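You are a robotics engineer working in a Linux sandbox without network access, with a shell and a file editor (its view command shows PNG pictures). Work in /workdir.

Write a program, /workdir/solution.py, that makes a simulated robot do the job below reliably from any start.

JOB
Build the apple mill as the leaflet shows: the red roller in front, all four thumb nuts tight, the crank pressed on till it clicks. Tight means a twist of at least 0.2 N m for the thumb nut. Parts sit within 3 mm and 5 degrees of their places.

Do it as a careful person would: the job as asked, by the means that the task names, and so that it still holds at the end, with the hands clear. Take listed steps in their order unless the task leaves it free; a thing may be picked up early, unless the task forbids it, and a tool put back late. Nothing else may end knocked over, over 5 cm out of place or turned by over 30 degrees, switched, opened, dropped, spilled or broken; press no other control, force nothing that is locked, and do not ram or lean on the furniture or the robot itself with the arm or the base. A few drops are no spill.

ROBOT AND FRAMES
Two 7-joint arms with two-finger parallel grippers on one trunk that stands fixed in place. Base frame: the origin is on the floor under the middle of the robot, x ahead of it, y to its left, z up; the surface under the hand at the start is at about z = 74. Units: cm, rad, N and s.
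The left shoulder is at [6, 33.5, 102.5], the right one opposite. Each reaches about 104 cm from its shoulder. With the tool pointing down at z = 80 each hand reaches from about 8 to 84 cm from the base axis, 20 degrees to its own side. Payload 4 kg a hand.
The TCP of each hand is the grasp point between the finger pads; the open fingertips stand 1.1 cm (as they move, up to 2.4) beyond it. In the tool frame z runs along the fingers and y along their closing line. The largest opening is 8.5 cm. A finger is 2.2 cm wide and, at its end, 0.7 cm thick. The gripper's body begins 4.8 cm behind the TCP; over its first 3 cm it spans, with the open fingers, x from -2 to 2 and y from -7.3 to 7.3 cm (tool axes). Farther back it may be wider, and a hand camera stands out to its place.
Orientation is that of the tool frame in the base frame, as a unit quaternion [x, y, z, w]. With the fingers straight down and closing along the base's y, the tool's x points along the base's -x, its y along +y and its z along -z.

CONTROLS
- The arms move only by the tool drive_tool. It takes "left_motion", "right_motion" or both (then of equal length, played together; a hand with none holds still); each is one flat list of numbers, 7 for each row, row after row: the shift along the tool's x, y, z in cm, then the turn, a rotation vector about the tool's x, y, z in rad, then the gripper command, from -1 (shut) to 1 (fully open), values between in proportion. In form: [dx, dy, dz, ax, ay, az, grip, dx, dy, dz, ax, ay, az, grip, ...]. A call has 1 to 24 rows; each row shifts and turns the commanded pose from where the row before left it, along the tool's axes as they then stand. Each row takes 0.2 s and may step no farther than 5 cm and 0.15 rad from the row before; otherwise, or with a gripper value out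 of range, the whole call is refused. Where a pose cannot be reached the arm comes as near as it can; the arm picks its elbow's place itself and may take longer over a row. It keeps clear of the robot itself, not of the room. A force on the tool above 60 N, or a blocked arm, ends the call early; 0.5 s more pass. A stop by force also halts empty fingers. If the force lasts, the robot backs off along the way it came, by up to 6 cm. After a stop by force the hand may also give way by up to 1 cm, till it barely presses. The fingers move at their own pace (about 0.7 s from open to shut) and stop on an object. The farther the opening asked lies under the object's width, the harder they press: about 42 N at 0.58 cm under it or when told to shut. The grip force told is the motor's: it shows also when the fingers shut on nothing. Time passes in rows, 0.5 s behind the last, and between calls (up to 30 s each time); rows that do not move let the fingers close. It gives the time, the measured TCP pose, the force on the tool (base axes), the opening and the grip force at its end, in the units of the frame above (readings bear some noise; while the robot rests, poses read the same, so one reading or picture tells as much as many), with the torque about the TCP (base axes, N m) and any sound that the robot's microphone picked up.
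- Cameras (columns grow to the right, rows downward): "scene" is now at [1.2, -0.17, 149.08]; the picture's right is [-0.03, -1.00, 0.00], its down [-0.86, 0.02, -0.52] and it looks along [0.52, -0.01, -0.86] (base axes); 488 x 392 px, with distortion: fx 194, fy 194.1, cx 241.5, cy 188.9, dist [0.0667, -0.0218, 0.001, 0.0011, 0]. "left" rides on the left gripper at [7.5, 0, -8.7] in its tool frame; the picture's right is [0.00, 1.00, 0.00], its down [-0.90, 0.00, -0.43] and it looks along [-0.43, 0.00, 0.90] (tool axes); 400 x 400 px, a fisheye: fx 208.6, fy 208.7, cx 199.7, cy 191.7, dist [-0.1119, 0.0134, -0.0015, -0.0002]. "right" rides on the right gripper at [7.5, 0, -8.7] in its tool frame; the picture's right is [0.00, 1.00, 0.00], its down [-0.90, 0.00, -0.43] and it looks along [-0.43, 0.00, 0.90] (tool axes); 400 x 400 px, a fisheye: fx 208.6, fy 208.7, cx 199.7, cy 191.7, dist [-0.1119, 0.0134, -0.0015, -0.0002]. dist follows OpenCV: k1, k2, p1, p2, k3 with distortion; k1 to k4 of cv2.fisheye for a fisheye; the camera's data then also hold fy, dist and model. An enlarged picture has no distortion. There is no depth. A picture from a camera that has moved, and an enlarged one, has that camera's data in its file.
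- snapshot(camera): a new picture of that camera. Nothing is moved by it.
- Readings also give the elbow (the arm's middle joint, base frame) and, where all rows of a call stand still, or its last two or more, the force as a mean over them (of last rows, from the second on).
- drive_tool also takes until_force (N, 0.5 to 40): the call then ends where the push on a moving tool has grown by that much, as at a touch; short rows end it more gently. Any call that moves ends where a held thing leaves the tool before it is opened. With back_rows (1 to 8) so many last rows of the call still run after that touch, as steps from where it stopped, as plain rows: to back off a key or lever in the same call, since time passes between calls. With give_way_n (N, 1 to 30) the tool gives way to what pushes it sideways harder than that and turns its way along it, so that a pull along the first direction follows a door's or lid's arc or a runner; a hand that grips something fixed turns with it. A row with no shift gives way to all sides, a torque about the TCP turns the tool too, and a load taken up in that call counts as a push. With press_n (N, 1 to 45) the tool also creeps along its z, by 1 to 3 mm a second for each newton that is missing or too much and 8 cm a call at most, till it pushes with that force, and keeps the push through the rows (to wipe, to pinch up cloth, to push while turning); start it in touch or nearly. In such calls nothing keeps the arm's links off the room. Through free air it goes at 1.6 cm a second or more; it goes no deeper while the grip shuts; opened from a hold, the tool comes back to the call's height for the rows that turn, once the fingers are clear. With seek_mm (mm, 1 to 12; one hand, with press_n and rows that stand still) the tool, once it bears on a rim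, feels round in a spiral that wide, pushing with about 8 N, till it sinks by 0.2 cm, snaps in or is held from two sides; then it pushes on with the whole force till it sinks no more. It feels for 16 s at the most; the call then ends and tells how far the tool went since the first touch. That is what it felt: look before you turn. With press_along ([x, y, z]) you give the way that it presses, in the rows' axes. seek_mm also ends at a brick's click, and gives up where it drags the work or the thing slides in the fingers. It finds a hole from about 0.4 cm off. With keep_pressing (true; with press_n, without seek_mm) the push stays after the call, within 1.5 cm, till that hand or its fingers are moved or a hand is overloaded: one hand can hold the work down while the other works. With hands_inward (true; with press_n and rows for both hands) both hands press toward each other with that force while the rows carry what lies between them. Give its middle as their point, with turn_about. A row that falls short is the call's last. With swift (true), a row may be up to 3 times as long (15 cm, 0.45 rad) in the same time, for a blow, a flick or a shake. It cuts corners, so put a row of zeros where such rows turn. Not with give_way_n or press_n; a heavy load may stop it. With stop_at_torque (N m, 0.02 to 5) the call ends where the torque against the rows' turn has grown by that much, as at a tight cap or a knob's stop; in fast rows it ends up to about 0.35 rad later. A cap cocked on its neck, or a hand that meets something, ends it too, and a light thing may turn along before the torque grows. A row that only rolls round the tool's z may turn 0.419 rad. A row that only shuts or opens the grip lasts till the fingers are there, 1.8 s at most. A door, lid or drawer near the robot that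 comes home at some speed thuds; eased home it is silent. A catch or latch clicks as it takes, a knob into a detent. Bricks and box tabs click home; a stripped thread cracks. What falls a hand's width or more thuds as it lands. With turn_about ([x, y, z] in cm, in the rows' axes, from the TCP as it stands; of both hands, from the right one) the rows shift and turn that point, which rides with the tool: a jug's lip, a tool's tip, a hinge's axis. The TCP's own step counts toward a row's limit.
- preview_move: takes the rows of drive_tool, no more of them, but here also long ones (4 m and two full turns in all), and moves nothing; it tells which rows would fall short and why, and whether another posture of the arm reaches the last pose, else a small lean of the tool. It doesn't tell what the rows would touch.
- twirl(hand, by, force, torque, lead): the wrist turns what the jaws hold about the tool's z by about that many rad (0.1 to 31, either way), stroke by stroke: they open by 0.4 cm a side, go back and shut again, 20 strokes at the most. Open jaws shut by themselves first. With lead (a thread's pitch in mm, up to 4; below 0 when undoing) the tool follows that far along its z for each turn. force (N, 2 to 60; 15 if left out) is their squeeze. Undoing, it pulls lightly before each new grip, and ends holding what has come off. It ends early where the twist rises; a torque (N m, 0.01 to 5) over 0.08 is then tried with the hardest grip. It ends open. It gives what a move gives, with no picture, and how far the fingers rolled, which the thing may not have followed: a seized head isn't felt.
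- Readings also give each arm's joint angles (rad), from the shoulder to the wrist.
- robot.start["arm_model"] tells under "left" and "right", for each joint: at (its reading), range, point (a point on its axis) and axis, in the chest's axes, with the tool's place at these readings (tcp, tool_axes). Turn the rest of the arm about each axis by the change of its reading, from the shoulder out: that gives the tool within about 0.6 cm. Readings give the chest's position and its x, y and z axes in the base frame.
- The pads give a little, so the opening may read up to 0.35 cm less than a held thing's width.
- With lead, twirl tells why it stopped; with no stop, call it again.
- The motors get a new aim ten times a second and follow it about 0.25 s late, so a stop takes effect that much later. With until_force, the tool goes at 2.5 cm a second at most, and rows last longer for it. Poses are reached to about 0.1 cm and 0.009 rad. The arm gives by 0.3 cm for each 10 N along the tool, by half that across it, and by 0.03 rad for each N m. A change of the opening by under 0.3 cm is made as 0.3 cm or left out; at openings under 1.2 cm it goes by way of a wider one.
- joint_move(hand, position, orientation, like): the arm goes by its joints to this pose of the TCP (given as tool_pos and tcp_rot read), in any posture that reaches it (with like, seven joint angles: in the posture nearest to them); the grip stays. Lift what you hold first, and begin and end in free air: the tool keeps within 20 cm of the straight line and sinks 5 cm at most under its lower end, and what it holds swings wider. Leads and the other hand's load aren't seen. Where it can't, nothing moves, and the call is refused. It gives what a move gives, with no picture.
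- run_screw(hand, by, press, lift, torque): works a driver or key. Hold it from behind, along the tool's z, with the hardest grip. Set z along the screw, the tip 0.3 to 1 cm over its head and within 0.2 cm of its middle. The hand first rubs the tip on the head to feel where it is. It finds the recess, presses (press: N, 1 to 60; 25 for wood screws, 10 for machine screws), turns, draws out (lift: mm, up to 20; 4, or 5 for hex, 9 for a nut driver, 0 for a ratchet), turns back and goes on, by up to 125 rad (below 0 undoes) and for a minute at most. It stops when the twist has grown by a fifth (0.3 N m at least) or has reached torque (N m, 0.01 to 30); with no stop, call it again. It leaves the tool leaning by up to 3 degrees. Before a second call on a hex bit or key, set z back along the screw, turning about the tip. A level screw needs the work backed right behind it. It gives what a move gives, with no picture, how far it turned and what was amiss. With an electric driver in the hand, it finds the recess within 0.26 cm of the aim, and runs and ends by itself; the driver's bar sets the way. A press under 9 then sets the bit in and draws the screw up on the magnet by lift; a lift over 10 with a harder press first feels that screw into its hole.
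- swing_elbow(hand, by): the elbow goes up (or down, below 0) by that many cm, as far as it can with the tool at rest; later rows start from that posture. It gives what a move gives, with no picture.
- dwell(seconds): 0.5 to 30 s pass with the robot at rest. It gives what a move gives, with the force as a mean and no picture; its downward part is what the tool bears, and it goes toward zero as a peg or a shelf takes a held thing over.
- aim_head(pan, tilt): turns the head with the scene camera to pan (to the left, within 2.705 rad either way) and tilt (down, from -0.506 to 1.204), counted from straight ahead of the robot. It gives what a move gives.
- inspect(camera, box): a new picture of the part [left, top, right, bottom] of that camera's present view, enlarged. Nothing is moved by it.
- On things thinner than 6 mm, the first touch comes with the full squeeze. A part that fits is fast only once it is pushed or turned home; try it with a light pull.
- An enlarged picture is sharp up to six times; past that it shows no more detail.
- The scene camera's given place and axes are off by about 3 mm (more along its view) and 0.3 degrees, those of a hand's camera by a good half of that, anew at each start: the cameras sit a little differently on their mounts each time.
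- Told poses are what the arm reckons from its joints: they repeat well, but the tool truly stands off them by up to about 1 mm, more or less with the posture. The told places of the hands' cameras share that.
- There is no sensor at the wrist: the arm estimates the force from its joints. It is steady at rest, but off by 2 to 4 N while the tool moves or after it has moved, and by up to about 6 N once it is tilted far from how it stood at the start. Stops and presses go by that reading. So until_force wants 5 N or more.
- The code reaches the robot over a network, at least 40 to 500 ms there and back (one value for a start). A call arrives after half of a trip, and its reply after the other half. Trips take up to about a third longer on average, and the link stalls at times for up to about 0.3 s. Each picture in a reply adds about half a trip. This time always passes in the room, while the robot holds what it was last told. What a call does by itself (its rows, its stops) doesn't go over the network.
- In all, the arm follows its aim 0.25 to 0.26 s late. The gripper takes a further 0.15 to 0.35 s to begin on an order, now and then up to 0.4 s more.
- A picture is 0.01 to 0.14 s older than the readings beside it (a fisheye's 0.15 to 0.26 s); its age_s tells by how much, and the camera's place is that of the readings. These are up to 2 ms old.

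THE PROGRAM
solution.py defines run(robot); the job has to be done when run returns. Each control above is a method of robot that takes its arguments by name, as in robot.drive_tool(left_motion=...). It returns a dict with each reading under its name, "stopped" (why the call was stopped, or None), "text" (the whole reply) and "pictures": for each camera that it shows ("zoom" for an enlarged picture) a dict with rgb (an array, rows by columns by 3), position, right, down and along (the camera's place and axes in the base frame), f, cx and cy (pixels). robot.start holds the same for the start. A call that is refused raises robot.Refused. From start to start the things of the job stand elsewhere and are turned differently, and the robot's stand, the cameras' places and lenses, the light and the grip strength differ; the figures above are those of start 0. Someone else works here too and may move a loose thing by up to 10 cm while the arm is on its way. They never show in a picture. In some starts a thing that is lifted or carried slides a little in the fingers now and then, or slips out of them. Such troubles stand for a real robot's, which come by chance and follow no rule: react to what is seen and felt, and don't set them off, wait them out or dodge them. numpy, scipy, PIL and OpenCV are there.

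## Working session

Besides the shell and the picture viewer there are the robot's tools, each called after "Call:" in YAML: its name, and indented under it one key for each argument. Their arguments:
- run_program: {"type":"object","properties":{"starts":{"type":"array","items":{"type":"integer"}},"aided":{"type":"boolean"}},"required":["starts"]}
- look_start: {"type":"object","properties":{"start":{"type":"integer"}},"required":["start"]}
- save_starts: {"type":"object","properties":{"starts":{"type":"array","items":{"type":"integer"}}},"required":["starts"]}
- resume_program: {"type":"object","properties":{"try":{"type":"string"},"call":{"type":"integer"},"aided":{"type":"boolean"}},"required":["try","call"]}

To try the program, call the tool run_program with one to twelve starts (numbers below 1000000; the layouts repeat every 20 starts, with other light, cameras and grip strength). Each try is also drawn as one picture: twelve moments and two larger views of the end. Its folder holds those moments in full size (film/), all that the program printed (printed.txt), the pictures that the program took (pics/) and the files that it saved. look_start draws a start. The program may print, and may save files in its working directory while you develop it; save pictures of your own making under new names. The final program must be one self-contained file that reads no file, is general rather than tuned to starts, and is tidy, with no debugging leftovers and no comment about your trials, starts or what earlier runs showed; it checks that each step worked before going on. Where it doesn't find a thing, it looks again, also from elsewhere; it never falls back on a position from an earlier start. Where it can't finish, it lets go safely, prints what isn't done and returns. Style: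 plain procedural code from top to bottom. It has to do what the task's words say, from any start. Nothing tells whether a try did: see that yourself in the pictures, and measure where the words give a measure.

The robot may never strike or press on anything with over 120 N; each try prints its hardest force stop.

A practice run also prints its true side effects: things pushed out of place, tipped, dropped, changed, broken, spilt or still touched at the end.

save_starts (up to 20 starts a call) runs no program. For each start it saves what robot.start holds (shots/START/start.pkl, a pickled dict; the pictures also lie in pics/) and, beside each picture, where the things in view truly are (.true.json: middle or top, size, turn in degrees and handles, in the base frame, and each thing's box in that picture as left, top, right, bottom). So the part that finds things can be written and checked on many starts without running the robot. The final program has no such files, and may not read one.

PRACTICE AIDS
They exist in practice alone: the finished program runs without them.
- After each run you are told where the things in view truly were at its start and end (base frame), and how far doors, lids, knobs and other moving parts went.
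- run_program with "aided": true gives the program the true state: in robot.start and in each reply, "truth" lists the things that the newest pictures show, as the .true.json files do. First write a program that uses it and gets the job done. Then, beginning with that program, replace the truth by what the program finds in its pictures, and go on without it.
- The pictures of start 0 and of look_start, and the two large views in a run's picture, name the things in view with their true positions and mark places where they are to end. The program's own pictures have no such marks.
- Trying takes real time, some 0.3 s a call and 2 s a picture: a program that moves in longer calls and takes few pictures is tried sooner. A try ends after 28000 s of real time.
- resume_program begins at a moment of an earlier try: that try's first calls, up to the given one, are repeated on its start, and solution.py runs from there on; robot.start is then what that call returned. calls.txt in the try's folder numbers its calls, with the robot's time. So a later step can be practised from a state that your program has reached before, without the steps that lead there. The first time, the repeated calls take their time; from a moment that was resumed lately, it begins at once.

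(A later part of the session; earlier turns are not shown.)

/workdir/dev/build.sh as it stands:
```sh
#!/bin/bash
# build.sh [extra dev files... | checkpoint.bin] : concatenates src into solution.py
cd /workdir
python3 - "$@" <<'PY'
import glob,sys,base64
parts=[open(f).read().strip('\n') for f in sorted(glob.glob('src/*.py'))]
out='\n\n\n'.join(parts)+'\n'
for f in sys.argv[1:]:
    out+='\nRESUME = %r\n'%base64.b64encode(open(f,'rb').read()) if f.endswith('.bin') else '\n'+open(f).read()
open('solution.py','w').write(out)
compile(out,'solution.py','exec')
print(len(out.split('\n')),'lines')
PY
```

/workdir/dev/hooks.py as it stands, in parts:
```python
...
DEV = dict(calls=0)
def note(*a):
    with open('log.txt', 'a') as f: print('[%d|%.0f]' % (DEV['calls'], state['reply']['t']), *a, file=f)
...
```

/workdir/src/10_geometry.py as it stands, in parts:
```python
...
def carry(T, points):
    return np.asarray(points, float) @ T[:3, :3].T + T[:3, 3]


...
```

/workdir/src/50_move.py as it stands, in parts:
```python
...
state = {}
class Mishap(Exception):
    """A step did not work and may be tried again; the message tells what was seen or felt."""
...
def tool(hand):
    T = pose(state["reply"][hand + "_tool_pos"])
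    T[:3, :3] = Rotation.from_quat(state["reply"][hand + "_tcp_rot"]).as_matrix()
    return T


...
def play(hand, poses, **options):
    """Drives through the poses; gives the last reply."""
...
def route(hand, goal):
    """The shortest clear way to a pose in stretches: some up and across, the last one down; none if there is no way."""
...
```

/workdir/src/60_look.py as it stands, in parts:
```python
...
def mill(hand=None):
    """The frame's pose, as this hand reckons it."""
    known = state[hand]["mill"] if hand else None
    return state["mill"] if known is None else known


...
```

```bash
cd /workdir; ls /tmp | head -20; wc -l src/* | tail -1; ls runs | tail -4; ls runs/032_start37 | head -30 | tr '\n' ' '; grep -E "MISHAP|CHECK|hunt|plan |gripped|FINAL" runs/032_start37/log.txt | head -32 | cut -c1-200; grep -c "except Mishap" src/80_place.py; ls runs/030_start*/*.smp | wc -l
```

```text
a.jpg
a.py
b.py
bash_jobs.1000
bash_tool_af534aad-7fa5-440d-b769-59538d9751b5
c1
c1.txt
c2
c2.txt
d.py
d0.txt
d1.txt
d2.txt
e1.py
e2.py
e3.py
e4.py
fit_start0_214block.jpg
fit_start0_294block.jpg
fit_start0_361whiteroller.jpg
 1903 total
030_start8
030_start9
031_start45
032_start37
499_lookcrank.jpg 499_lookcrank.pkl 517_lookcrank.jpg 517_lookcrank.pkl 530_over.jpg 530_over.pkl 535_over.jpg 535_over.pkl 540_over.jpg 540_over.pkl 546_over.jpg 546_over.pkl 552_over.jpg 552_over.pkl 556_over.jpg 556_over.pkl 564_over.jpg 564_over.pkl 569_over.jpg 569_over.pkl 575_over.jpg 575_over.pkl 581_over.jpg 581_over.pkl 585_lookcrank.jpg 585_lookcrank.pkl 594_over.jpg 594_over.pkl 600_over.jpg 600_over.pkl [493|1571] plan crank right aside [   6.88   -4.39    1.99 -110.4   110.4    29.58] 4.3 -2.4
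[502|1593] gripped 1.88 1.9 [ 0.04  0.   -0.02 -0.1  -0.05 -0.11]
[511|1611] plan crank right  [ -0.68  -3.04   0.    29.58 110.4  110.4 ] 5.0 -2.8
[520|1629] gripped 2.6 2.6 [ 0.01  0.02  0.04 -0.07 -0.01  0.01]
[525|1637] MISHAP the crank slipped out of the fingers
[581|1722] hunt crank [ -2.78 -12.07   1.1 ] 5 0.73 (array([ -2.59, -11.89,  -0.1 , -61.76,  79.9 , -80.2 ]), 'TRUE [-0.06  0.04  0.18] yaw -105.0 tilt 0')
[581|1722] plan crank right aside [   6.91   -5.29    0.      0.22 -127.18 -127.18] 4.3 -4.1
[588|1764] gripped 1.88 1.9 [-0.01  0.07  0.    0.11  0.02  0.14]
[589|1766] MISHAP the crank slipped out of the fingers
[644|1848] hunt crank [ -3.23 -13.97   1.  ] 5 0.73 (array([ -2.95, -13.35,  -0.11, -63.94,  77.04, -77.39]), 'TRUE [-0.03  0.05  0.19] yaw -100.0 tilt 0')
[644|1848] plan crank right aside [   6.91   -5.29   -0.      0.26 -127.16 -127.16] 4.3 -4.2
[651|1890] gripped 1.88 1.9 [ 0.02  0.03  0.06  0.09 -0.14 -0.2 ]
[657|1902] plan crank right  [ -0.68  -3.04   0.   -87.75  23.51 -23.51] 5.0 -2.9
[668|1924] gripped 2.6 2.6 [-0.02 -0.04 -0.04 -0.07  0.09 -0.15]
[713|2004] CHECKPOINT crank
[717|2013] FINAL 15 pan [-0.  0. -0.] y-90 t0; red roller [ 0.1   0.05 -0.  ] y0 t90; bar [ 0.1 -0.1  0. ] y-90 t0; crank [ 0.1 -0.1  0. ] y0 t90
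1
58
```

```bash
cd /workdir; cat > dev/r5.py <<'E'
# stress test of the recovery: lets go of parts on their way
_travel = travel
def travel(hand, goal):
    arm = state[hand]; held = arm['held']
    rng = DEV.setdefault('rng', np.random.default_rng(int(abs(state['robot'].start['left_tool_pos'][0]) * 1000)))
    key = (len(state['built']), held['kind'] if held else '')
    p = dict(nut=0.12, block=0.35, pan=0.4, hopper=0.4, crank=0.4).get(key[1], 0.3)
    if held and not held['aside'] and key not in DEV.setdefault('tested', []) and not state['lost']:
        DEV['tested'].append(key)
        if rng.random() < p:
            poses = [T for part in route(hand, goal) for T in part]
            near = [i for i, T in enumerate(poses) if min(norm(carry(inv(mill()), T[:3, 3])[:2] - c) for c in ((0, 0), (-1, 18))) < 14]
            i = rng.choice(near) if near and rng.random() < (0.0 if key[1] == 'nut' else 0.4 if key[1] in ('pan', 'hopper') else 0.8) else rng.integers(max(len(poses) // 2, 1))
            if i > 2: play(hand, poses[:i - 2])
            arm['held'] = None; arm['gap'] = held['width'] + 2
            play(hand, poses[max(i - 2, 0):i + 2])
            note('DROPPED', key[1], carry(inv(mill()), poses[i][:3, 3]))
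            state['lost'] = dict(kind=key[1], T=tool(hand) @ held['T'], askew=True)
            raise Mishap('test drop of the ' + key[1])
    return _travel(hand, goal)
E
dev/build.sh dev/hooks.py dev/r5.py; rm -rf /tmp/src_033; cp -r src /tmp/src_033
```

```text
2045 lines
```

Call:
run_program:
  starts: [20,46,47,49,50,51,52,53,54,55,56,58]
  aided: true

```text
start 20: the program ran to its end; ended at 2548 s after 997 calls; force stops 0; side effects: none; picture: runs/033_start20/film.png
truly, at the start (base frame, cm): pulp pan middle [42.9, 48.2, 76.5], turned 82.0 degrees; bearing block middle [29.3, 6.8, 75.3], turned 75.0 degrees; bearing block middle [57.8, 21.9, 75.3], turned 111.0 degrees; bearing block middle [33.9, 18.7, 75.3], turned 157.0 degrees; bearing block middle [46.3, -10.1, 75.3], turned -137.0 degrees; drive roller middle [44.1, 24.2, 77.1], turned -180.0 degrees; idle roller middle [51.9, 25.5, 77.1], turned 0.0 degrees; clamp bar middle [35.1, 0.6, 75.0], turned -177.0 degrees; clamp bar middle [62.5, -20.5, 75.0], turned 86.0 degrees; apple hopper middle [47.2, -44.7, 78.8], turned -152.0 degrees; thumb nut middle [34.2, -11.1, 74.8], turned -112.0 degrees; thumb nut middle [31.8, -17.9, 74.8], turned -103.0 degrees; thumb nut middle [51.3, -16.1, 74.8], turned -105.0 degrees; thumb nut middle [28.5, -8.7, 74.8], turned -78.0 degrees; mill crank middle [44.7, -27.7, 75.1], turned -161.0 degrees; mill leaflet middle [73.5, 26.4, 87.3], turned -82.0 degrees
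truly, at the end (base frame, cm): pulp pan middle [46.8, 3.0, 77.3], turned -90.0 degrees; bearing block middle [51.6, -3.4, 85.0], turned 90.0 degrees; bearing block middle [51.6, 9.4, 85.0], turned 91.0 degrees; bearing block middle [46.4, 9.4, 85.0], turned 90.0 degrees; bearing block middle [46.4, -3.4, 85.0], turned 90.0 degrees; drive roller middle [46.5, 1.7, 85.6], turned 0.0 degrees; idle roller middle [51.6, 3.0, 85.6], turned 0.0 degrees; clamp bar middle [49.0, 9.4, 87.4], turned -90.0 degrees; clamp bar middle [49.1, -3.4, 87.4], turned 90.0 degrees; apple hopper middle [49.0, 3.1, 92.1], turned -91.0 degrees; thumb nut middle [55.2, -3.4, 88.2], turned 179.0 degrees; thumb nut middle [42.8, 9.4, 88.2], turned -31.0 degrees; thumb nut middle [42.8, -3.4, 88.2], turned -37.0 degrees; thumb nut middle [55.2, 9.4, 88.2], turned 13.0 degrees; mill crank middle [46.4, -9.1, 82.2], turned 180.0 degrees
The apple mill is built.

start 46: the program ran to its end; ended at 3002 s after 1285 calls; force stops 0; side effects: none; picture: runs/033_start46/film.png
truly, at the start (base frame, cm): pulp pan middle [50.4, 48.9, 76.5], turned 158.0 degrees; bearing block middle [65.7, 32.5, 75.3], turned -164.0 degrees; bearing block middle [62.3, 38.8, 75.3], turned -8.0 degrees; bearing block middle [35.0, 8.1, 75.3], turned 175.0 degrees; bearing block middle [38.3, 22.2, 75.3], turned -160.0 degrees; drive roller middle [49.1, 24.2, 77.1], turned -180.0 degrees; idle roller middle [56.9, 25.5, 77.1], turned 0.0 degrees; clamp bar middle [67.6, 20.9, 75.0], turned -178.0 degrees; clamp bar middle [71.4, -14.4, 75.0], turned 137.0 degrees; apple hopper middle [77.6, -34.4, 78.8], turned -111.0 degrees; thumb nut middle [34.8, -5.1, 74.8], turned -59.0 degrees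; thumb nut middle [37.2, -19.1, 74.8], turned 133.0 degrees; thumb nut middle [50.8, -14.3, 74.8], turned -99.0 degrees; thumb nut middle [43.1, -10.2, 74.8], turned 2.0 degrees; mill crank middle [42.3, -34.8, 77.0], turned -111.0 degrees
truly, at the end (base frame, cm): pulp pan middle [51.8, 3.0, 77.3], turned -90.0 degrees; bearing block middle [51.4, -3.4, 85.0], turned -90.0 degrees; bearing block middle [56.6, 9.5, 85.0], turned -89.0 degrees; bearing block middle [56.6, -3.3, 85.0], turned 91.0 degrees; bearing block middle [51.4, 9.5, 85.0], turned -90.0 degrees; drive roller middle [51.5, 1.6, 85.6], turned 0.0 degrees; idle roller middle [56.6, 3.0, 85.6], turned 0.0 degrees; clamp bar middle [54.0, 9.4, 87.4], turned -90.0 degrees; clamp bar middle [54.0, -3.4, 87.4], turned -90.0 degrees; apple hopper middle [54.0, 3.1, 92.1], turned -91.0 degrees; thumb nut middle [60.2, 9.4, 88.2], turned 12.0 degrees; thumb nut middle [47.8, 9.4, 88.2], turned -162.0 degrees; thumb nut middle [60.2, -3.4, 88.2], turned 59.0 degrees; thumb nut middle [47.8, -3.4, 88.2], turned 163.0 degrees; mill crank middle [51.5, -9.1, 82.2], turned 179.0 degrees
The apple mill is built.

start 47: the program did not end by itself; ended at 20593 s after 9356 calls; force stops 0; side effects: ml nut0 is still touched; picture: runs/033_start47/film.png
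truly, at the start (base frame, cm): pulp pan middle [53.6, 37.0, 76.5], turned 146.0 degrees; bearing block middle [58.9, 14.1, 75.3], turned -162.0 degrees; bearing block middle [28.6, 7.8, 75.3], turned 127.0 degrees; bearing block middle [35.9, -1.4, 75.3], turned -107.0 degrees; bearing block middle [36.4, -11.8, 75.3], turned -155.0 degrees; drive roller middle [44.1, 14.2, 77.1], turned -180.0 degrees; idle roller middle [51.9, 15.5, 77.1], turned 0.0 degrees; clamp bar middle [59.8, -15.3, 75.0], turned -15.0 degrees; clamp bar middle [62.0, -28.0, 75.0], turned -104.0 degrees; apple hopper middle [56.2, -45.4, 78.8], turned -115.0 degrees; thumb nut middle [28.7, -20.9, 74.8], turned -106.0 degrees; thumb nut middle [39.7, -35.3, 74.8], turned -60.0 degrees; thumb nut middle [44.1, -22.5, 74.8], turned 34.0 degrees; thumb nut middle [33.1, -29.8, 74.8], turned -75.0 degrees; mill crank middle [27.7, -34.6, 77.0], turned -92.0 degrees; mill leaflet middle [75.1, 17.8, 87.3], turned -94.0 degrees
truly, at the end (base frame, cm): pulp pan middle [46.8, -6.9, 77.3], turned -89.0 degrees; bearing block middle [51.6, -0.5, 85.0], turned -90.0 degrees; bearing block middle [51.6, -13.4, 85.0], turned 90.0 degrees; bearing block middle [46.4, -0.6, 85.0], turned -90.0 degrees; bearing block middle [46.4, -13.4, 85.0], turned -90.0 degrees; drive roller middle [46.5, -8.4, 85.6], turned 0.0 degrees; idle roller middle [51.6, -6.8, 85.6], turned 0.0 degrees; clamp bar middle [49.0, -13.3, 87.4], turned -90.0 degrees; clamp bar middle [49.0, -0.6, 87.4], turned -90.0 degrees; apple hopper middle [69.2, -42.8, 78.8], turned -135.0 degrees; thumb nut middle [0.5, -11.3, 14.8], turned 119.0 degrees; thumb nut middle [42.8, -13.4, 88.2], turned 16.0 degrees; thumb nut middle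 [55.2, -0.6, 88.2], turned 113.0 degrees; thumb nut middle [42.8, -0.6, 88.2], turned -10.0 degrees; mill crank middle [27.7, -34.6, 77.0], turned -92.0 degrees

start 49: the program ran to its end; ended at 12112 s after 4999 calls; force stops 0; side effects: none; picture: runs/033_start49/film.png
truly, at the start (base frame, cm): pulp pan middle [47.0, 41.4, 76.5], turned 54.0 degrees; bearing block middle [36.6, -4.5, 75.3], turned -40.0 degrees; bearing block middle [62.4, 36.0, 75.3], turned 2.0 degrees; bearing block middle [36.3, 20.2, 75.3], turned 27.0 degrees; bearing block middle [37.6, -11.9, 75.3], turned -3.0 degrees; drive roller middle [49.1, 19.1, 77.1], turned 180.0 degrees; idle roller middle [56.9, 20.5, 77.1], turned 0.0 degrees; clamp bar middle [58.0, -15.5, 75.0], turned -74.0 degrees; clamp bar middle [61.4, -24.5, 75.0], turned -66.0 degrees; apple hopper middle [63.2, -43.6, 78.8], turned 115.0 degrees; thumb nut middle [33.5, -10.6, 74.8], turned -108.0 degrees; thumb nut middle [35.4, -25.4, 74.8], turned -89.0 degrees; thumb nut middle [40.7, -17.3, 74.8], turned -42.0 degrees; thumb nut middle [47.2, -24.6, 74.8], turned -57.0 degrees; mill crank middle [43.9, -43.7, 75.1], turned -97.0 degrees
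truly, at the end (base frame, cm): pulp pan middle [51.8, -2.1, 77.3], turned -90.0 degrees; bearing block middle [51.4, -8.4, 85.0], turned -90.0 degrees; bearing block middle [56.6, 4.4, 85.0], turned 90.0 degrees; bearing block middle [56.6, -8.4, 85.0], turned -90.0 degrees; bearing block middle [51.4, 4.4, 85.0], turned -90.0 degrees; drive roller middle [51.4, -3.4, 85.6], turned 0.0 degrees; idle roller middle [56.6, -1.9, 85.6], turned 0.0 degrees; clamp bar middle [54.1, -8.4, 87.4], turned -90.0 degrees; clamp bar middle [54.0, 4.4, 87.4], turned -90.0 degrees; apple hopper middle [53.9, -1.9, 92.1], turned 90.0 degrees; thumb nut middle [60.2, 4.4, 88.2], turned 59.0 degrees; thumb nut middle [60.2, -8.4, 88.2], turned 159.0 degrees; thumb nut middle [47.8, 4.4, 88.2], turned -157.0 degrees; thumb nut middle [47.8, -8.4, 88.2], turned 26.0 degrees; mill crank middle [51.5, -14.1, 82.2], turned 1.0 degrees
The apple mill is built.

start 50: the program ran to its end; ended at 2878 s after 1026 calls; force stops 0; side effects: none; picture: runs/033_start50/film.png
truly, at the start (base frame, cm): pulp pan middle [45.4, 52.0, 76.5], turned -41.0 degrees; bearing block middle [32.8, 36.8, 75.3], turned -98.0 degrees; bearing block middle [25.7, 7.7, 75.3], turned 143.0 degrees; bearing block middle [28.4, 25.1, 75.3], turned -145.0 degrees; bearing block middle [30.9, 13.2, 75.3], turned 40.0 degrees; drive roller middle [39.1, 24.2, 77.1], turned -180.0 degrees; idle roller middle [46.9, 25.5, 77.1], turned 0.0 degrees; clamp bar middle [58.4, -8.3, 75.0], turned -55.0 degrees; clamp bar middle [47.3, -19.7, 75.0], turned -96.0 degrees; apple hopper middle [68.3, -33.4, 78.8], turned -83.0 degrees; thumb nut middle [24.0, -4.2, 74.8], turned 2.0 degrees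; thumb nut middle [27.0, -11.9, 74.8], turned -99.0 degrees; thumb nut middle [43.1, -12.5, 74.8], turned 137.0 degrees; thumb nut middle [33.4, -22.7, 74.8], turned -113.0 degrees; mill crank middle [41.8, -31.0, 75.1], turned 77.0 degrees; mill leaflet middle [67.4, 27.0, 87.3], turned -93.0 degrees
truly, at the end (base frame, cm): pulp pan middle [41.8, 2.9, 77.3], turned -90.0 degrees; bearing block middle [46.6, 9.5, 85.0], turned -90.0 degrees; bearing block middle [41.4, 9.4, 85.0], turned 90.0 degrees; bearing block middle [46.6, -3.4, 85.0], turned -90.0 degrees; bearing block middle [41.5, -3.4, 85.0], turned 90.0 degrees; drive roller middle [41.5, 1.7, 85.6], turned 0.0 degrees; idle roller middle [46.6, 3.0, 85.6], turned 0.0 degrees; clamp bar middle [44.0, 9.3, 87.4], turned -90.0 degrees; clamp bar middle [44.1, -3.4, 87.4], turned -90.0 degrees; apple hopper middle [44.0, 3.1, 92.1], turned -91.0 degrees; thumb nut middle [37.8, -3.4, 88.2], turned 166.0 degrees; thumb nut middle [37.8, 9.4, 88.2], turned -33.0 degrees; thumb nut middle [50.2, -3.4, 88.2], turned -56.0 degrees; mill crank middle [41.5, -9.1, 82.2], turned 0.0 degrees
The apple mill is built.

start 51: the program ran to its end; ended at 2713 s after 1040 calls; force stops 0; side effects: ml idler was dropped, not set down; ml drive was dropped, not set down; ml block1 was dropped, not set down; picture: runs/033_start51/film.png
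truly, at the start (base frame, cm): pulp pan middle [44.6, 49.3, 76.5], turned 179.0 degrees; bearing block middle [31.8, -6.4, 75.3], turned 25.0 degrees; bearing block middle [23.4, 6.4, 75.3], turned -89.0 degrees; bearing block middle [55.2, 27.8, 75.3], turned 33.0 degrees; bearing block middle [52.6, 35.9, 75.3], turned 56.0 degrees; drive roller middle [39.1, 24.2, 77.1], turned -180.0 degrees; idle roller middle [46.9, 25.5, 77.1], turned 0.0 degrees; clamp bar middle [54.4, -12.9, 75.0], turned -87.0 degrees; clamp bar middle [54.0, -18.6, 75.0], turned -79.0 degrees; apple hopper middle [48.5, -34.3, 78.8], turned -25.0 degrees; thumb nut middle [22.5, 0.0, 74.8], turned -161.0 degrees; thumb nut middle [24.8, -9.4, 74.8], turned -103.0 degrees; thumb nut middle [40.0, -13.7, 74.8], turned -93.0 degrees; thumb nut middle [35.6, -15.5, 74.8], turned -98.0 degrees; mill crank middle [31.0, -25.2, 75.1], turned -172.0 degrees; mill leaflet middle [69.1, 25.3, 87.3], turned -93.0 degrees
truly, at the end (base frame, cm): pulp pan middle [41.8, 3.0, 77.3], turned -90.0 degrees; bearing block middle [41.4, -3.4, 85.0], turned 90.0 degrees; bearing block middle [41.4, 9.4, 85.0], turned -90.0 degrees; bearing block middle [46.6, -3.4, 85.0], turned 90.0 degrees; bearing block middle [46.6, 9.4, 85.0], turned 90.0 degrees; drive roller middle [41.5, 1.7, 85.6], turned 0.0 degrees; idle roller middle [46.6, 3.1, 85.6], turned 0.0 degrees; clamp bar middle [44.0, -3.4, 87.4], turned -90.0 degrees; clamp bar middle [44.0, 9.5, 87.4], turned -90.0 degrees; apple hopper middle [44.0, 3.1, 92.1], turned -91.0 degrees; thumb nut middle [37.8, -3.4, 88.2], turned -91.0 degrees; thumb nut middle [37.8, 9.4, 88.2], turned 125.0 degrees; mill crank middle [41.5, -9.1, 82.2],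 turned 176.0 degrees
The apple mill is built.

start 52: the program ran to its end; ended at 2055 s after 764 calls; force stops 0; side effects: none; picture: runs/033_start52/film.png
truly, at the start (base frame, cm): pulp pan middle [50.4, 45.7, 76.5], turned -77.0 degrees; bearing block middle [30.4, 39.3, 75.3], turned 6.0 degrees; bearing block middle [32.5, 31.8, 75.3], turned 138.0 degrees; bearing block middle [58.7, 27.9, 75.3], turned 27.0 degrees; bearing block middle [29.7, 1.3, 75.3], turned -84.0 degrees; drive roller middle [44.1, 24.2, 77.1], turned -180.0 degrees; idle roller middle [51.9, 25.5, 77.1], turned 0.0 degrees; clamp bar middle [52.2, -16.3, 75.0], turned -96.0 degrees; clamp bar middle [51.0, -23.1, 75.0], turned 84.0 degrees; apple hopper middle [54.2, -43.2, 78.8], turned 41.0 degrees; thumb nut middle [45.4, -10.3, 74.8], turned -94.0 degrees; thumb nut middle [30.7, -7.1, 74.8], turned 118.0 degrees; thumb nut middle [50.5, -10.8, 74.8], turned -107.0 degrees; thumb nut middle [41.6, -15.0, 74.8], turned -99.0 degrees; mill crank middle [35.7, -27.5, 77.0], turned -65.0 degrees; mill leaflet middle [72.8, 29.1, 87.3], turned -93.0 degrees
truly, at the end (base frame, cm): pulp pan middle [46.8, 3.0, 77.3], turned -90.0 degrees; bearing block middle [46.5, -3.3, 85.0], turned -90.0 degrees; bearing block middle [46.4, 9.4, 85.0], turned 90.0 degrees; bearing block middle [51.6, -3.4, 85.0], turned 90.0 degrees; bearing block middle [51.6, 9.5, 85.0], turned -90.0 degrees; drive roller middle [46.5, 1.7, 85.6], turned 0.0 degrees; idle roller middle [51.6, 3.0, 85.6], turned -1.0 degrees; clamp bar middle [49.0, -3.4, 87.4], turned -90.0 degrees; clamp bar middle [48.9, 9.4, 87.4], turned 90.0 degrees; apple hopper middle [49.0, 3.1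, 92.1], turned 89.0 degrees; thumb nut middle [55.2, 9.4, 88.2], turned -172.0 degrees; thumb nut middle [42.8, 9.4, 88.2], turned 38.0 degrees; thumb nut middle [42.8, -3.4, 88.2], turned 160.0 degrees; mill crank middle [46.5, -9.1, 82.2], turned 178.0 degrees
The apple mill is built.

start 53: the program ran to its end; ended at 5323 s after 2252 calls; force stops 0; side effects: none; picture: runs/033_start53/film.png
truly, at the start (base frame, cm): pulp pan middle [44.0, 38.3, 76.5], turned 99.0 degrees; bearing block middle [31.9, -13.8, 75.3], turned 126.0 degrees; bearing block middle [58.6, 9.7, 75.3], turned -86.0 degrees; bearing block middle [37.1, 11.9, 75.3], turned -97.0 degrees; bearing block middle [35.5, -5.4, 75.3], turned -85.0 degrees; drive roller middle [44.1, 14.2, 77.1], turned -180.0 degrees; idle roller middle [51.9, 15.5, 77.1], turned 0.0 degrees; clamp bar middle [58.4, -22.1, 75.0], turned -96.0 degrees; clamp bar middle [52.7, -30.1, 75.0], turned -90.0 degrees; apple hopper middle [59.8, -43.6, 78.8], turned -45.0 degrees; thumb nut middle [30.3, -18.6, 74.8], turned -108.0 degrees; thumb nut middle [31.9, -32.7, 74.8], turned -141.0 degrees; thumb nut middle [39.7, -22.0, 74.8], turned -103.0 degrees; thumb nut middle [38.9, -31.7, 74.8], turned -10.0 degrees; mill crank middle [33.4, -42.5, 77.0], turned -88.0 degrees; mill leaflet middle [74.5, 18.5, 87.3], turned -89.0 degrees
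truly, at the end (base frame, cm): pulp pan middle [46.8, -7.0, 77.3], turned -90.0 degrees; bearing block middle [46.4, -13.3, 85.0], turned 90.0 degrees; bearing block middle [51.6, -0.6, 85.0], turned -90.0 degrees; bearing block middle [51.6, -13.3, 85.0], turned -90.0 degrees; bearing block middle [46.4, -0.6, 85.0], turned -90.0 degrees; drive roller middle [46.3, -8.3, 85.6], turned 0.0 degrees; idle roller middle [51.5, -7.0, 85.6], turned 0.0 degrees; clamp bar middle [49.0, -13.3, 87.4], turned -90.0 degrees; clamp bar middle [49.0, -0.6, 87.4], turned -90.0 degrees; apple hopper middle [66.9, -33.9, 79.1], turned -115.0 degrees; thumb nut middle [42.8, -13.4, 88.2], turned 58.0 degrees; thumb nut middle [55.2, -13.4, 88.2], turned 12.0 degrees; thumb nut middle [55.2, -0.6, 88.2], turned 163.0 degrees; thumb nut middle [42.8, -0.6, 88.2], turned 127.0 degrees; mill crank middle [33.4, -42.5, 77.0], turned -88.0 degrees
Stopped: there is no way to grip the hopper
Not done: hopper, crank

start 54: the program ran to its end; ended at 2130 s after 773 calls; force stops 0; side effects: none; picture: runs/033_start54/film.png
truly, at the start (base frame, cm): pulp pan middle [49.3, 31.1, 76.5], turned 2.0 degrees; bearing block middle [27.1, 9.9, 75.3], turned -157.0 degrees; bearing block middle [31.4, 6.2, 75.3], turned -172.0 degrees; bearing block middle [25.0, -8.9, 75.3], turned 106.0 degrees; bearing block middle [32.5, 13.3, 75.3], turned 135.0 degrees; drive roller middle [39.1, 9.2, 77.1], turned -180.0 degrees; idle roller middle [46.9, 10.5, 77.1], turned 0.0 degrees; clamp bar middle [51.1, -25.8, 75.0], turned -90.0 degrees; clamp bar middle [52.7, -34.0, 75.0], turned -84.0 degrees; apple hopper middle [59.2, -47.8, 78.8], turned -21.0 degrees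; thumb nut middle [39.1, -33.0, 74.8], turned -100.0 degrees; thumb nut middle [36.7, -40.0, 74.8], turned -39.0 degrees; thumb nut middle [38.7, -25.7, 74.8], turned 99.0 degrees; thumb nut middle [30.0, -21.2, 74.8], turned -126.0 degrees; mill crank middle [36.4, -49.9, 75.1], turned -157.0 degrees; mill leaflet middle [69.7, 3.9, 87.3], turned -87.0 degrees
truly, at the end (base frame, cm): pulp pan middle [41.9, -12.1, 77.3], turned -90.0 degrees; bearing block middle [41.5, -18.4, 85.0], turned -90.0 degrees; bearing block middle [41.4, -5.6, 85.0], turned -90.0 degrees; bearing block middle [46.6, -5.5, 85.0], turned 91.0 degrees; bearing block middle [46.7, -18.4, 85.0], turned 90.0 degrees; drive roller middle [41.5, -13.3, 85.6], turned 0.0 degrees; idle roller middle [46.6, -12.0, 85.6], turned 0.0 degrees; clamp bar middle [44.0, -18.4, 87.4], turned -90.0 degrees; clamp bar middle [43.9, -5.5, 87.4], turned -90.0 degrees; apple hopper middle [44.0, -11.9, 92.1], turned -91.0 degrees; thumb nut middle [37.8, -18.4, 88.2], turned -25.0 degrees; thumb nut middle [37.8, -5.6, 88.2], turned -173.0 degrees; thumb nut middle [50.2, -5.6, 88.2], turned -138.0 degrees; mill crank middle [41.3, -24.1, 82.2], turned 180.0 degrees; nutrient tin middle [39.0, 81.0, 74.9], turned -98.0 degrees
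The apple mill is built.

start 55: the program ran to its end; ended at 2636 s after 978 calls; force stops 0; side effects: none; picture: runs/033_start55/film.png
truly, at the start (base frame, cm): pulp pan middle [51.6, 37.3, 76.5], turned 17.0 degrees; bearing block middle [35.6, 20.9, 75.3], turned -139.0 degrees; bearing block middle [38.0, -1.5, 75.3], turned -117.0 degrees; bearing block middle [28.8, -6.4, 75.3], turned -76.0 degrees; bearing block middle [36.9, 30.0, 75.3], turned -71.0 degrees; drive roller middle [44.1, 14.2, 77.1], turned -180.0 degrees; idle roller middle [51.9, 15.5, 77.1], turned 0.0 degrees; clamp bar middle [60.3, -22.8, 75.0], turned 103.0 degrees; clamp bar middle [52.3, -30.6, 75.0], turned -90.0 degrees; apple hopper middle [58.0, -42.4, 78.8], turned -164.0 degrees; thumb nut middle [31.2, -10.9, 74.8], turned -53.0 degrees; thumb nut middle [33.2, -32.3, 74.8], turned -61.0 degrees; thumb nut middle [44.2, -25.1, 74.8], turned -65.0 degrees; thumb nut middle [30.0, -16.0, 74.8], turned -96.0 degrees; mill crank middle [33.0, -46.4, 75.1], turned -144.0 degrees; mill leaflet middle [74.5, 11.9, 87.3], turned -91.0 degrees
truly, at the end (base frame, cm): pulp pan middle [46.8, -6.9, 77.3], turned -90.0 degrees; bearing block middle [51.7, -13.4, 85.0], turned -90.0 degrees; bearing block middle [46.5, -13.4, 85.0], turned 90.0 degrees; bearing block middle [51.6, -0.6, 85.0], turned -90.0 degrees; bearing block middle [46.4, -0.6, 85.0], turned -90.0 degrees; drive roller middle [46.5, -8.3, 85.6], turned 0.0 degrees; idle roller middle [51.7, -7.0, 85.6], turned 0.0 degrees; clamp bar middle [49.1, -13.4, 87.4], turned -90.0 degrees; clamp bar middle [48.9, -0.6, 87.4], turned -90.0 degrees; apple hopper middle [52.0, -5.5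, 93.0], turned -62.0 degrees; thumb nut middle [42.8, -13.4, 88.2], turned 103.0 degrees; thumb nut middle [55.2, -13.4, 88.2], turned 95.0 degrees; thumb nut middle [55.2, -0.6, 88.2], turned 1.0 degrees; thumb nut middle [42.8, -0.6, 88.2], turned -33.0 degrees; mill crank middle [46.5, -19.1, 82.2], turned 180.0 degrees
The apple mill is built.

start 56: the program ran to its end; ended at 2593 s after 1069 calls; force stops 0; side effects: ml bar0 was dropped, not set down; ml block1 was dropped, not set down; ml drive was dropped, not set down; picture: runs/033_start56/film.png
truly, at the start (base frame, cm): pulp pan middle [38.8, 25.7, 76.5], turned -178.0 degrees; bearing block middle [39.4, -1.0, 75.3], turned 86.0 degrees; bearing block middle [40.1, -9.2, 75.3], turned -13.0 degrees; bearing block middle [32.7, -22.0, 75.3], turned 172.0 degrees; bearing block middle [41.3, 8.8, 75.3], turned 18.0 degrees; drive roller middle [49.1, 14.1, 77.1], turned 180.0 degrees; idle roller middle [56.9, 15.5, 77.1], turned 0.0 degrees; clamp bar middle [58.8, -22.2, 75.0], turned -82.0 degrees; clamp bar middle [67.7, -31.0, 75.0], turned -70.0 degrees; apple hopper middle [59.6, -50.2, 78.8], turned 129.0 degrees; thumb nut middle [46.4, -31.3, 74.8], turned -94.0 degrees; thumb nut middle [37.1, -26.4, 74.8], turned -77.0 degrees; thumb nut middle [39.8, -21.4, 74.8], turned -73.0 degrees; thumb nut middle [44.8, -20.6, 74.8], turned 11.0 degrees; mill crank middle [34.8, -41.0, 77.0], turned -106.0 degrees
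truly, at the end (base frame, cm): pulp pan middle [51.1, -7.0, 77.3], turned -92.0 degrees; bearing block middle [56.6, -0.6, 85.0], turned 91.0 degrees; bearing block middle [51.4, -13.4, 85.0], turned 90.0 degrees; bearing block middle [51.4, -0.6, 85.0], turned 90.0 degrees; bearing block middle [56.6, -13.4, 85.0], turned 90.0 degrees; drive roller middle [51.5, -8.3, 85.6], turned 0.0 degrees; idle roller middle [56.6, -7.0, 85.6], turned 0.0 degrees; clamp bar middle [54.0, -13.4, 87.4], turned -90.0 degrees; clamp bar middle [54.0, -0.6, 87.4], turned -90.0 degrees; apple hopper middle [54.0, -6.9, 92.1], turned 89.0 degrees; thumb nut middle [60.2, -0.6, 88.2], turned -11.0 degrees; thumb nut middle [60.2, -13.4, 88.2], turned -17.0 degrees; thumb nut middle [47.8, -13.4, 88.2], turned -176.0 degrees; thumb nut middle [47.8, -0.6, 88.2], turned 170.0 degrees; mill crank middle [51.4, -19.1, 82.2], turned 180.0 degrees
The apple mill is built.

start 58: the program ran to its end; ended at 3106 s after 1634 calls; force stops 0; side effects: none; picture: runs/033_start58/film.png
truly, at the start (base frame, cm): pulp pan middle [54.7, 55.6, 76.5], turned 129.0 degrees; bearing block middle [35.3, 8.5, 75.3], turned 160.0 degrees; bearing block middle [58.5, 28.8, 75.3], turned -60.0 degrees; bearing block middle [29.4, 38.9, 75.3], turned 12.0 degrees; bearing block middle [40.5, 53.9, 75.3], turned -118.0 degrees; drive roller middle [44.1, 29.2, 77.1], turned -180.0 degrees; idle roller middle [51.9, 30.5, 77.1], turned 0.0 degrees; clamp bar middle [63.1, -5.7, 75.0], turned -95.0 degrees; clamp bar middle [66.5, -11.6, 75.0], turned -93.0 degrees; apple hopper middle [57.0, -27.9, 78.8], turned 40.0 degrees; thumb nut middle [33.6, -6.7, 74.8], turned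 -87.0 degrees; thumb nut middle [28.3, -14.8, 74.8], turned -68.0 degrees; thumb nut middle [33.2, 3.5, 74.8], turned -96.0 degrees; thumb nut middle [38.2, -6.7, 74.8], turned -84.0 degrees; mill crank middle [39.4, -24.4, 77.0], turned -114.0 degrees; mill leaflet middle [73.6, 23.0, 87.3], turned -84.0 degrees
truly, at the end (base frame, cm): pulp pan middle [46.8, 8.0, 77.3], turned -90.0 degrees; bearing block middle [35.3, 8.5, 75.3], turned 160.0 degrees; bearing block middle [58.5, 28.8, 75.3], turned -60.0 degrees; bearing block middle [29.4, 38.9, 75.3], turned 12.0 degrees; bearing block middle [48.0, 33.6, 75.6], turned 109.0 degrees; drive roller middle [43.9, 29.2, 77.1], turned 0.0 degrees; idle roller middle [46.9, 53.9, 76.3], turned 0.0 degrees; clamp bar middle [63.1, -5.7, 75.0], turned -95.0 degrees; clamp bar middle [66.5, -11.6, 75.0], turned -93.0 degrees; apple hopper middle [57.0, -27.9, 78.8], turned 40.0 degrees; thumb nut middle [33.6, -6.7, 74.8], turned -87.0 degrees; thumb nut middle [28.3, -14.8, 74.8], turned -68.0 degrees; thumb nut middle [33.2, 3.5, 74.8], turned -96.0 degrees; thumb nut middle [38.2, -6.7, 74.8], turned -84.0 degrees; mill crank middle [39.4, -24.4, 77.0], turned -114.0 degrees
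Stopped: there is no way to grip the block
Not done: block, block, block, block, white roller, red roller, bar, bar, nut, nut, nut, nut, hopper, crank
```

```bash
cd /workdir; for s in 47 49; do echo == $s; grep -E "MISHAP|CHECK|hunt|DROPPED|GAVE" runs/033_start$s/log.txt | cut -c1-150 | awk '/DROPPED/{d=NR} {print}' > /tmp/o$s.txt; wc -l /tmp/o$s.txt; grep -E "MISHAP" /tmp/o$s.txt | sed 's/.*MISHAP//' | sort | uniq -c; done; grep -A22 "DROPPED nut" /tmp/o47.txt | cut -c1-130; grep -E "DROPPED|CHECK" /tmp/o49.txt | tr '\n' ' ' | sed 's/CHECKPOINT//g'
```

```text
== 47
203 /tmp/o47.txt
      1  test drop of the bar
      1  test drop of the block
     14  the arm found no way
      2  the bar slipped out of the fingers
      1  the block slipped out of the fingers
      1  the nut slipped out of the fingers
      1  there is no way to grip the nut
== 49
118 /tmp/o49.txt
      1  test drop of the bar
      2  test drop of the block
      1  test drop of the crank
      1  test drop of the pan
      1  the fingers did not close on the pan as meant
      1  the looks at the block do not agree
      1  the pan is not where it was
      3  the pan met something between the walls
      1  the pan slipped out of the fingers
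      5  there is no way to grip the pan
[82|170]  ready [182|393]  pan [209|445]  block [227|488] DROPPED block [ 2.61 -6.41 21.36] [319|692]  block [416|914]  block [515|1136]  block [612|1357]  block [718|1588]  block [819|1815]  block [920|2045]  block [1016|2267]  block [1117|2497]  block [1217|2722]  block [1318|2953]  block [1419|3186]  block [1520|3412]  block [1620|3636]  block [1714|3854]  block [1814|4081]  block [1916|4313]  block [2019|4544]  block [2122|4777]  block [2228|5013]  block [2331|5247]  block [2432|5475]  block [2533|5703]  block [2637|5937]  block [2739|6170]  block [2835|6387]  block [2932|6608]  block [3035|6841]  block [3134|7064]  block [3348|7509] DROPPED pan [-11.25  -0.23  21.72] [4142|9388]  block [4165|9440]  block [4268|9674]  block [4295|9730]  block [4326|9810] DROPPED block [-2.1  -2.28 20.57] [4480|10276]  block [4504|10321]  white roller [4527|10366]  red roller [4549|10414] DROPPED bar [-0.02  6.36 21.31] [4641|10619]  bar [4668|10674]  bar [4710|10941]  nut [4750|11198]  nut [4787|11451]  nut [4825|11704]  nut [4850|11767]  hopper [4896|11885] DROPPED crank [ -5.17 -36.57   8.08] [4994|12100]  crank 
```

```bash
cd /workdir; grep -A200 "CHECKPOINT hopper" runs/033_start55/log.txt | grep -v joint_move | cut -c1-170 | head -24; echo; grep -E "MISHAP|CHECK|hunt|DROPPED|GAVE|plan|heard" runs/033_start56/log.txt | cut -c1-140 | head -42
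```

```text
[774|2192] CHECKPOINT hopper
[774|2192] plan crank left aside [  -0.     -3.23    2.13 -110.4   110.4    29.58] 5.0 3.5
[786|2222] look crank [0.67 0.67 0.28 0.21] [ 0.16 -0.13  0.   -0.    0.    0.18]
[789|2230] gripped 2.56 2.6 [-0.03  0.03  0.04  0.13  0.19  0.18]
[792|2239]     drive_tool | the left forearm leant on something, up to 64 N / hardest press of base, trunk or arm so far: 54 N / stops so far: 1 / stopped in row 12 (left
[792|2239] MISHAP the arm was stopped on its way
[793|2242]     drive_tool | the left forearm leant on something, up to 36 N / hardest press of base, trunk or arm so far: 54 N / stops so far: 1
[794|2243]     drive_tool | the left forearm leant on something, up to 43 N / hardest press of base, trunk or arm so far: 54 N / stops so far: 2 / stopped in row 4 (left 
[794|2243] MISHAP the arm was stopped on its way
[795|2246]     drive_tool | the left forearm leant on something, up to 24 N / hardest press of base, trunk or arm so far: 54 N / stops so far: 2
[796|2247]     drive_tool | the left forearm leant on something, up to 42 N / hardest press of base, trunk or arm so far: 54 N / stops so far: 3 / stopped in row 4 (left 
[796|2247] MISHAP the arm was stopped on its way
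[797|2250]     drive_tool | the left forearm leant on something, up to 9 N / hardest press of base, trunk or arm so far: 54 N / stops so far: 3
[798|2253]     drive_tool | hardest press of base, trunk or arm so far: 54 N / stops so far: 3
[800|2259]     drive_tool | hardest press of base, trunk or arm so far: 54 N / stops so far: 3
[801|2260]     drive_tool | hardest press of base, trunk or arm so far: 54 N / stops so far: 3
[802|2263]     drive_tool | hardest press of base, trunk or arm so far: 54 N / stops so far: 3 / stopped in row 12 (left hand): TOUCH
[803|2265]     drive_tool | hardest press of base, trunk or arm so far: 54 N / stops so far: 3
[804|2267]     drive_tool | hardest press of base, trunk or arm so far: 54 N / stops so far: 3
[804|2267] plan crank left aside [   0.     -3.23    2.13 -110.4   110.4    29.58] 5.0 11.9
[805|2273]     drive_tool | hardest press of base, trunk or arm so far: 54 N / stops so far: 3
[806|2274]     drive_tool | hardest press of base, trunk or arm so far: 54 N / stops so far: 3
[807|2275]     drive_tool | hardest press of base, trunk or arm so far: 54 N / stops so far: 3
[808|2275] look crank [0.69 0.69 0.28 0.25] [ 0.03 -0.    0.   -0.    0.01  0.52]

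[82|134] CHECKPOINT ready
[82|134] plan pan left  [ -9.92   0.     4.9    0.   165.     0.  ] 4.6 -3.6
[109|182] CHECKPOINT pan
[109|182] plan block left  [  0.     0.     3.95   0.   180.     0.  ] 4.0 -3.0
[133|217] CHECKPOINT block
[133|217] plan block right  [  0.     0.     3.95   0.   180.     0.  ] 4.0 -2.4
[162|269] CHECKPOINT block
[162|269] plan block right  [   0.62   -0.      4.11 -178.46    0.     23.49] 4.0 -2.3
[171|287] MISHAP the fingers did not close on the block as meant
[172|289] plan block right  [   0.62    0.      4.11   -0.   -165.     -0.  ] 4.0 -2.3
[179|304] MISHAP the block is not where it was
[231|374] hunt block [-14.76  -8.9    1.15] 5 0.69 (array([-14.76,  -9.03,   0.14,  -0.53,   0.09,  86.55]), 'TRUE [ 0.02  0.08 -0.04] yaw 1
[231|374] plan block right  [  0.     0.     3.95   0.   180.     0.  ] 2.6 -1.8
[247|422] DROPPED block [-2.59  6.43 15.59]
[247|422] MISHAP test drop of the block
[324|549] hunt block [-2.73  6.26 11.86] 5 0.66 (array([ -2.73,   7.09,  11.39,  30.69, -82.34, 152.41]), 'TRUE [ 0.11  0.05 -0.04] yaw 69.0
[324|549] plan block right  [   0.62    0.      4.11   -0.   -165.     -0.  ] 4.0 -0.3
[352|605] CHECKPOINT block
[352|605] plan block right aside [  -0.     -0.      3.07 -127.28 -127.28   -0.  ] 4.8 -3.0
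[368|662] plan block right  [  0.     0.     3.95   0.   180.     0.  ] 4.0 -2.8
[385|694]     drive_tool | heard: thud
[385|694] DROPPED block [-6.25 -0.04 21.18]
[385|694] MISHAP test drop of the block
[436|765] hunt block [-13.71   1.34   1.37] 5 0.54 (array([-13.71,   2.46,   0.91,  89.83,  10.24,  10.4 ]), 'TRUE [ 0.06  0.06 -0.01] yaw -
[436|765] plan block right aside [ 0.    1.76  1.3  90.   -0.09 -0.09] 5.0 0.9
[451|823] plan block left aside [  0.     1.97   2.44  97.51  97.51 -45.49] 4.8 -0.7
[473|882] plan block right  [  0.     0.     3.95   0.   180.     0.  ] 4.0 -2.4
[505|938] CHECKPOINT block
[505|938] plan white roller right  [  -0.     -0.56    1.08 -119.27  119.27   15.7 ] 6.1 -2.9
[518|958] DROPPED white roller [ 2.66  3.18 20.05]
[518|958] MISHAP test drop of the white roller
[571|1039] hunt white roller [-15.13  16.78  11.32] 5 0.22 (array([-6.04, 21.64,  1.78, -4.7 , -0.73, 12.67]), 'TRUE [ 8.56 -8.58  6.41] yaw
[609|1114] hunt white roller [ 2.78 12.25  7.49] 5 0.74 (array([  2.53,  13.01,   8.18, -33.41,  -0.45,   1.19]), 'TRUE [-0.    0.07  0.02] 
[609|1114] plan white roller left  [   0.      0.      1.16  127.28 -127.28   -0.  ] 6.9 -3.2
[632|1160] CHECKPOINT white roller
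[632|1160] plan red roller left  [   0.      0.      1.16  127.28 -127.28   -0.  ] 6.9 -3.3
[644|1179]     drive_tool | heard: thud
[644|1179] DROPPED red roller [-4.38 15.01 20.23]
[644|1179] MISHAP test drop of the red roller
[701|1260] hunt red roller [-5.35 22.04  4.03] 5 0.78 (array([-4.92, 22.53,  4.08,  0.01, -0.12, -8.15]), 'TRUE [0.04 0.07 0.12] yaw 172.0 t
[701|1260] plan red roller left  [  0.     0.     1.16 127.28 127.28   0.  ] 6.9 -3.3
[731|1329] CHECKPOINT red roller
```

```bash
cd /workdir; sed -n '/^\[319|692\] CHECK/,/^\[416|/p' runs/033_start49/log.txt | grep -v -E "joint_move|frame|wide" | cut -c1-170; echo; grep -B4 "arm found no way" runs/033_start47/log.txt | cut -c1-200 | head -16; grep -E "hunt nut" runs/033_start47/log.txt | awk '{for(i=1;i<=NF;i++) if($i ~ /^\(array|None/){print $(i-1); break}}' | sort -r | head -8 | tr '\n' ' '; grep -B8 "nut slipped" runs/033_start47/log.txt | cut -c1-160; grep -B1 "no way to grip the nut" runs/033_start47/log.txt | cut -c1-220
```

```text
[319|692] CHECKPOINT block
[393|847] hunt block [4.71 2.55 2.42] 5 0.77 (array([ 4.53,  2.38,  1.23, -0.02,  0.13, 57.99]), 'TRUE [ 0.11 -0.03 -0.03] yaw -32.0 tilt 0')
[393|847] plan pan left  [ -9.92   0.     4.9    0.   165.     0.  ] 4.6 -3.5
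[397|876] look pan [0.78] [-0.03 -0.02 -0.01 -0.   -0.04 -0.07]
[400|884] gripped 2.2 2.2 [ 0.06  0.01 -0.   -0.04  0.32 -0.35]
[407|894] held 0.6 [ 0.03 -0.03 -0.    0.   -0.01  0.  ] TRUE [-0.    0.02  0.05] yaw -90.0 tilt 0
[407|894] off [-0.05 -0.01  0.02  0.11 -0.05 -0.06]
[410|905]     drive_tool | stopped in row 9 (left hand): TOUCH
[410|905] slid [-0.03 -0.03  0.25  0.11 -0.05 -0.06] [-0.1  0.2  0.1]
[411|907]     drive_tool | stopped in row 6 (left hand): TOUCH

[753|1497]     joint_move | q [ 1.68  0.25 -0.06  1.69  0.16  1.3   0.9 ]
[755|1507]     joint_move | q [-0.94  0.08  0.06  1.54 -0.01  1.52  1.7 ]
[757|1512]     drive_tool | right hand out of reach, approached as far as the arm can: row 1 (row 1: the arm would meet the robot's body; short by 4.4 cm and 0.122 rad)
[759|1518]     joint_move | q [-0.89  0.07  0.12  1.54 -0.01  1.52  1.71]
[759|1518] MISHAP the arm found no way
--
[1411|3425]     drive_tool | right hand out of reach, approached as far as the arm can: row 3 (row 3: the arm would meet the robot's body; short by 0.4 cm and 0.105 rad)
[1413|3437]     joint_move | q [-0.98  0.08  0.02  1.54 -0.    1.53  1.69]
[1415|3447]     drive_tool | right hand out of reach, approached as far as the arm can: row 10 (row 10: the arm would meet the robot's body; short by 1.6 cm and 0.14 rad)
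[1417|3459]     joint_move | q [-0.98  0.07  0.02  1.54 -0.    1.52  1.69]
[1417|3459] MISHAP the arm found no way
--
[1962|4625]     drive_tool | right hand out of reach, approached as far as the arm can: row 3 (row 3: the arm would meet the robot's body; short by 0.4 cm and 0.14 rad)
[1964|4636]     joint_move | q [-0.99  0.07  0.01  1.54 -0.    1.52  1.69]
[1966|4645]     drive_tool | right hand out of reach, approached as far as the arm can: row 10 (row 10: the arm would meet the robot's body; short by 0.7 cm and 0.07 rad)
[1968|4656]     joint_move | q [-0.98  0.08  0.02  1.54 -0.    1.52  1.69]
0.49 0.38 0.36 0.36 0.35 0.35 0.34 0.34 [682|1360] plan nut left  [  0.    0.    2.9   0.  180.    0. ] 5.05 -3.0
[684|1371]     joint_move | q [ 0.92  0.81  0.    0.95  0.    1.38 -1.1 ]
[686|1376]     joint_move | q [ 1.03  0.79 -0.02  1.11  0.02  1.25  0.43]
[688|1382]     joint_move | q [ 1.16  0.8  -0.01  1.2   0.01  1.15  1.97]
[691|1384] look nut [0.59 0.57 0.23 0.08] [-0.11  0.13 -0.03 -0.    0.    0.  ]
[694|1393] gripped 2.6 2.65 [-0.    0.02  0.04 -0.12 -0.11  0.12]
[697|1396]    wide 0.6 0.59 [-0.1   0.    0.09  0.01 -0.47  0.  ]
[698|1399]     drive_tool | heard: thud, thud / stopped in row 10 (left hand): the held thing left the tool; the commanded pose is now the measured one
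[698|1399] MISHAP the nut slipped out of the fingers
[5670|12656] hunt nut [17.13 17.92  3.77] 4 0.49 (array([17.1 , 18.79,  1.32, 59.56, 57.87, 79.48]), 'TRUE [-11.67 -12.5   12.65] yaw 113.0 tilt 0')
[5670|12656] MISHAP there is no way to grip the nut
```

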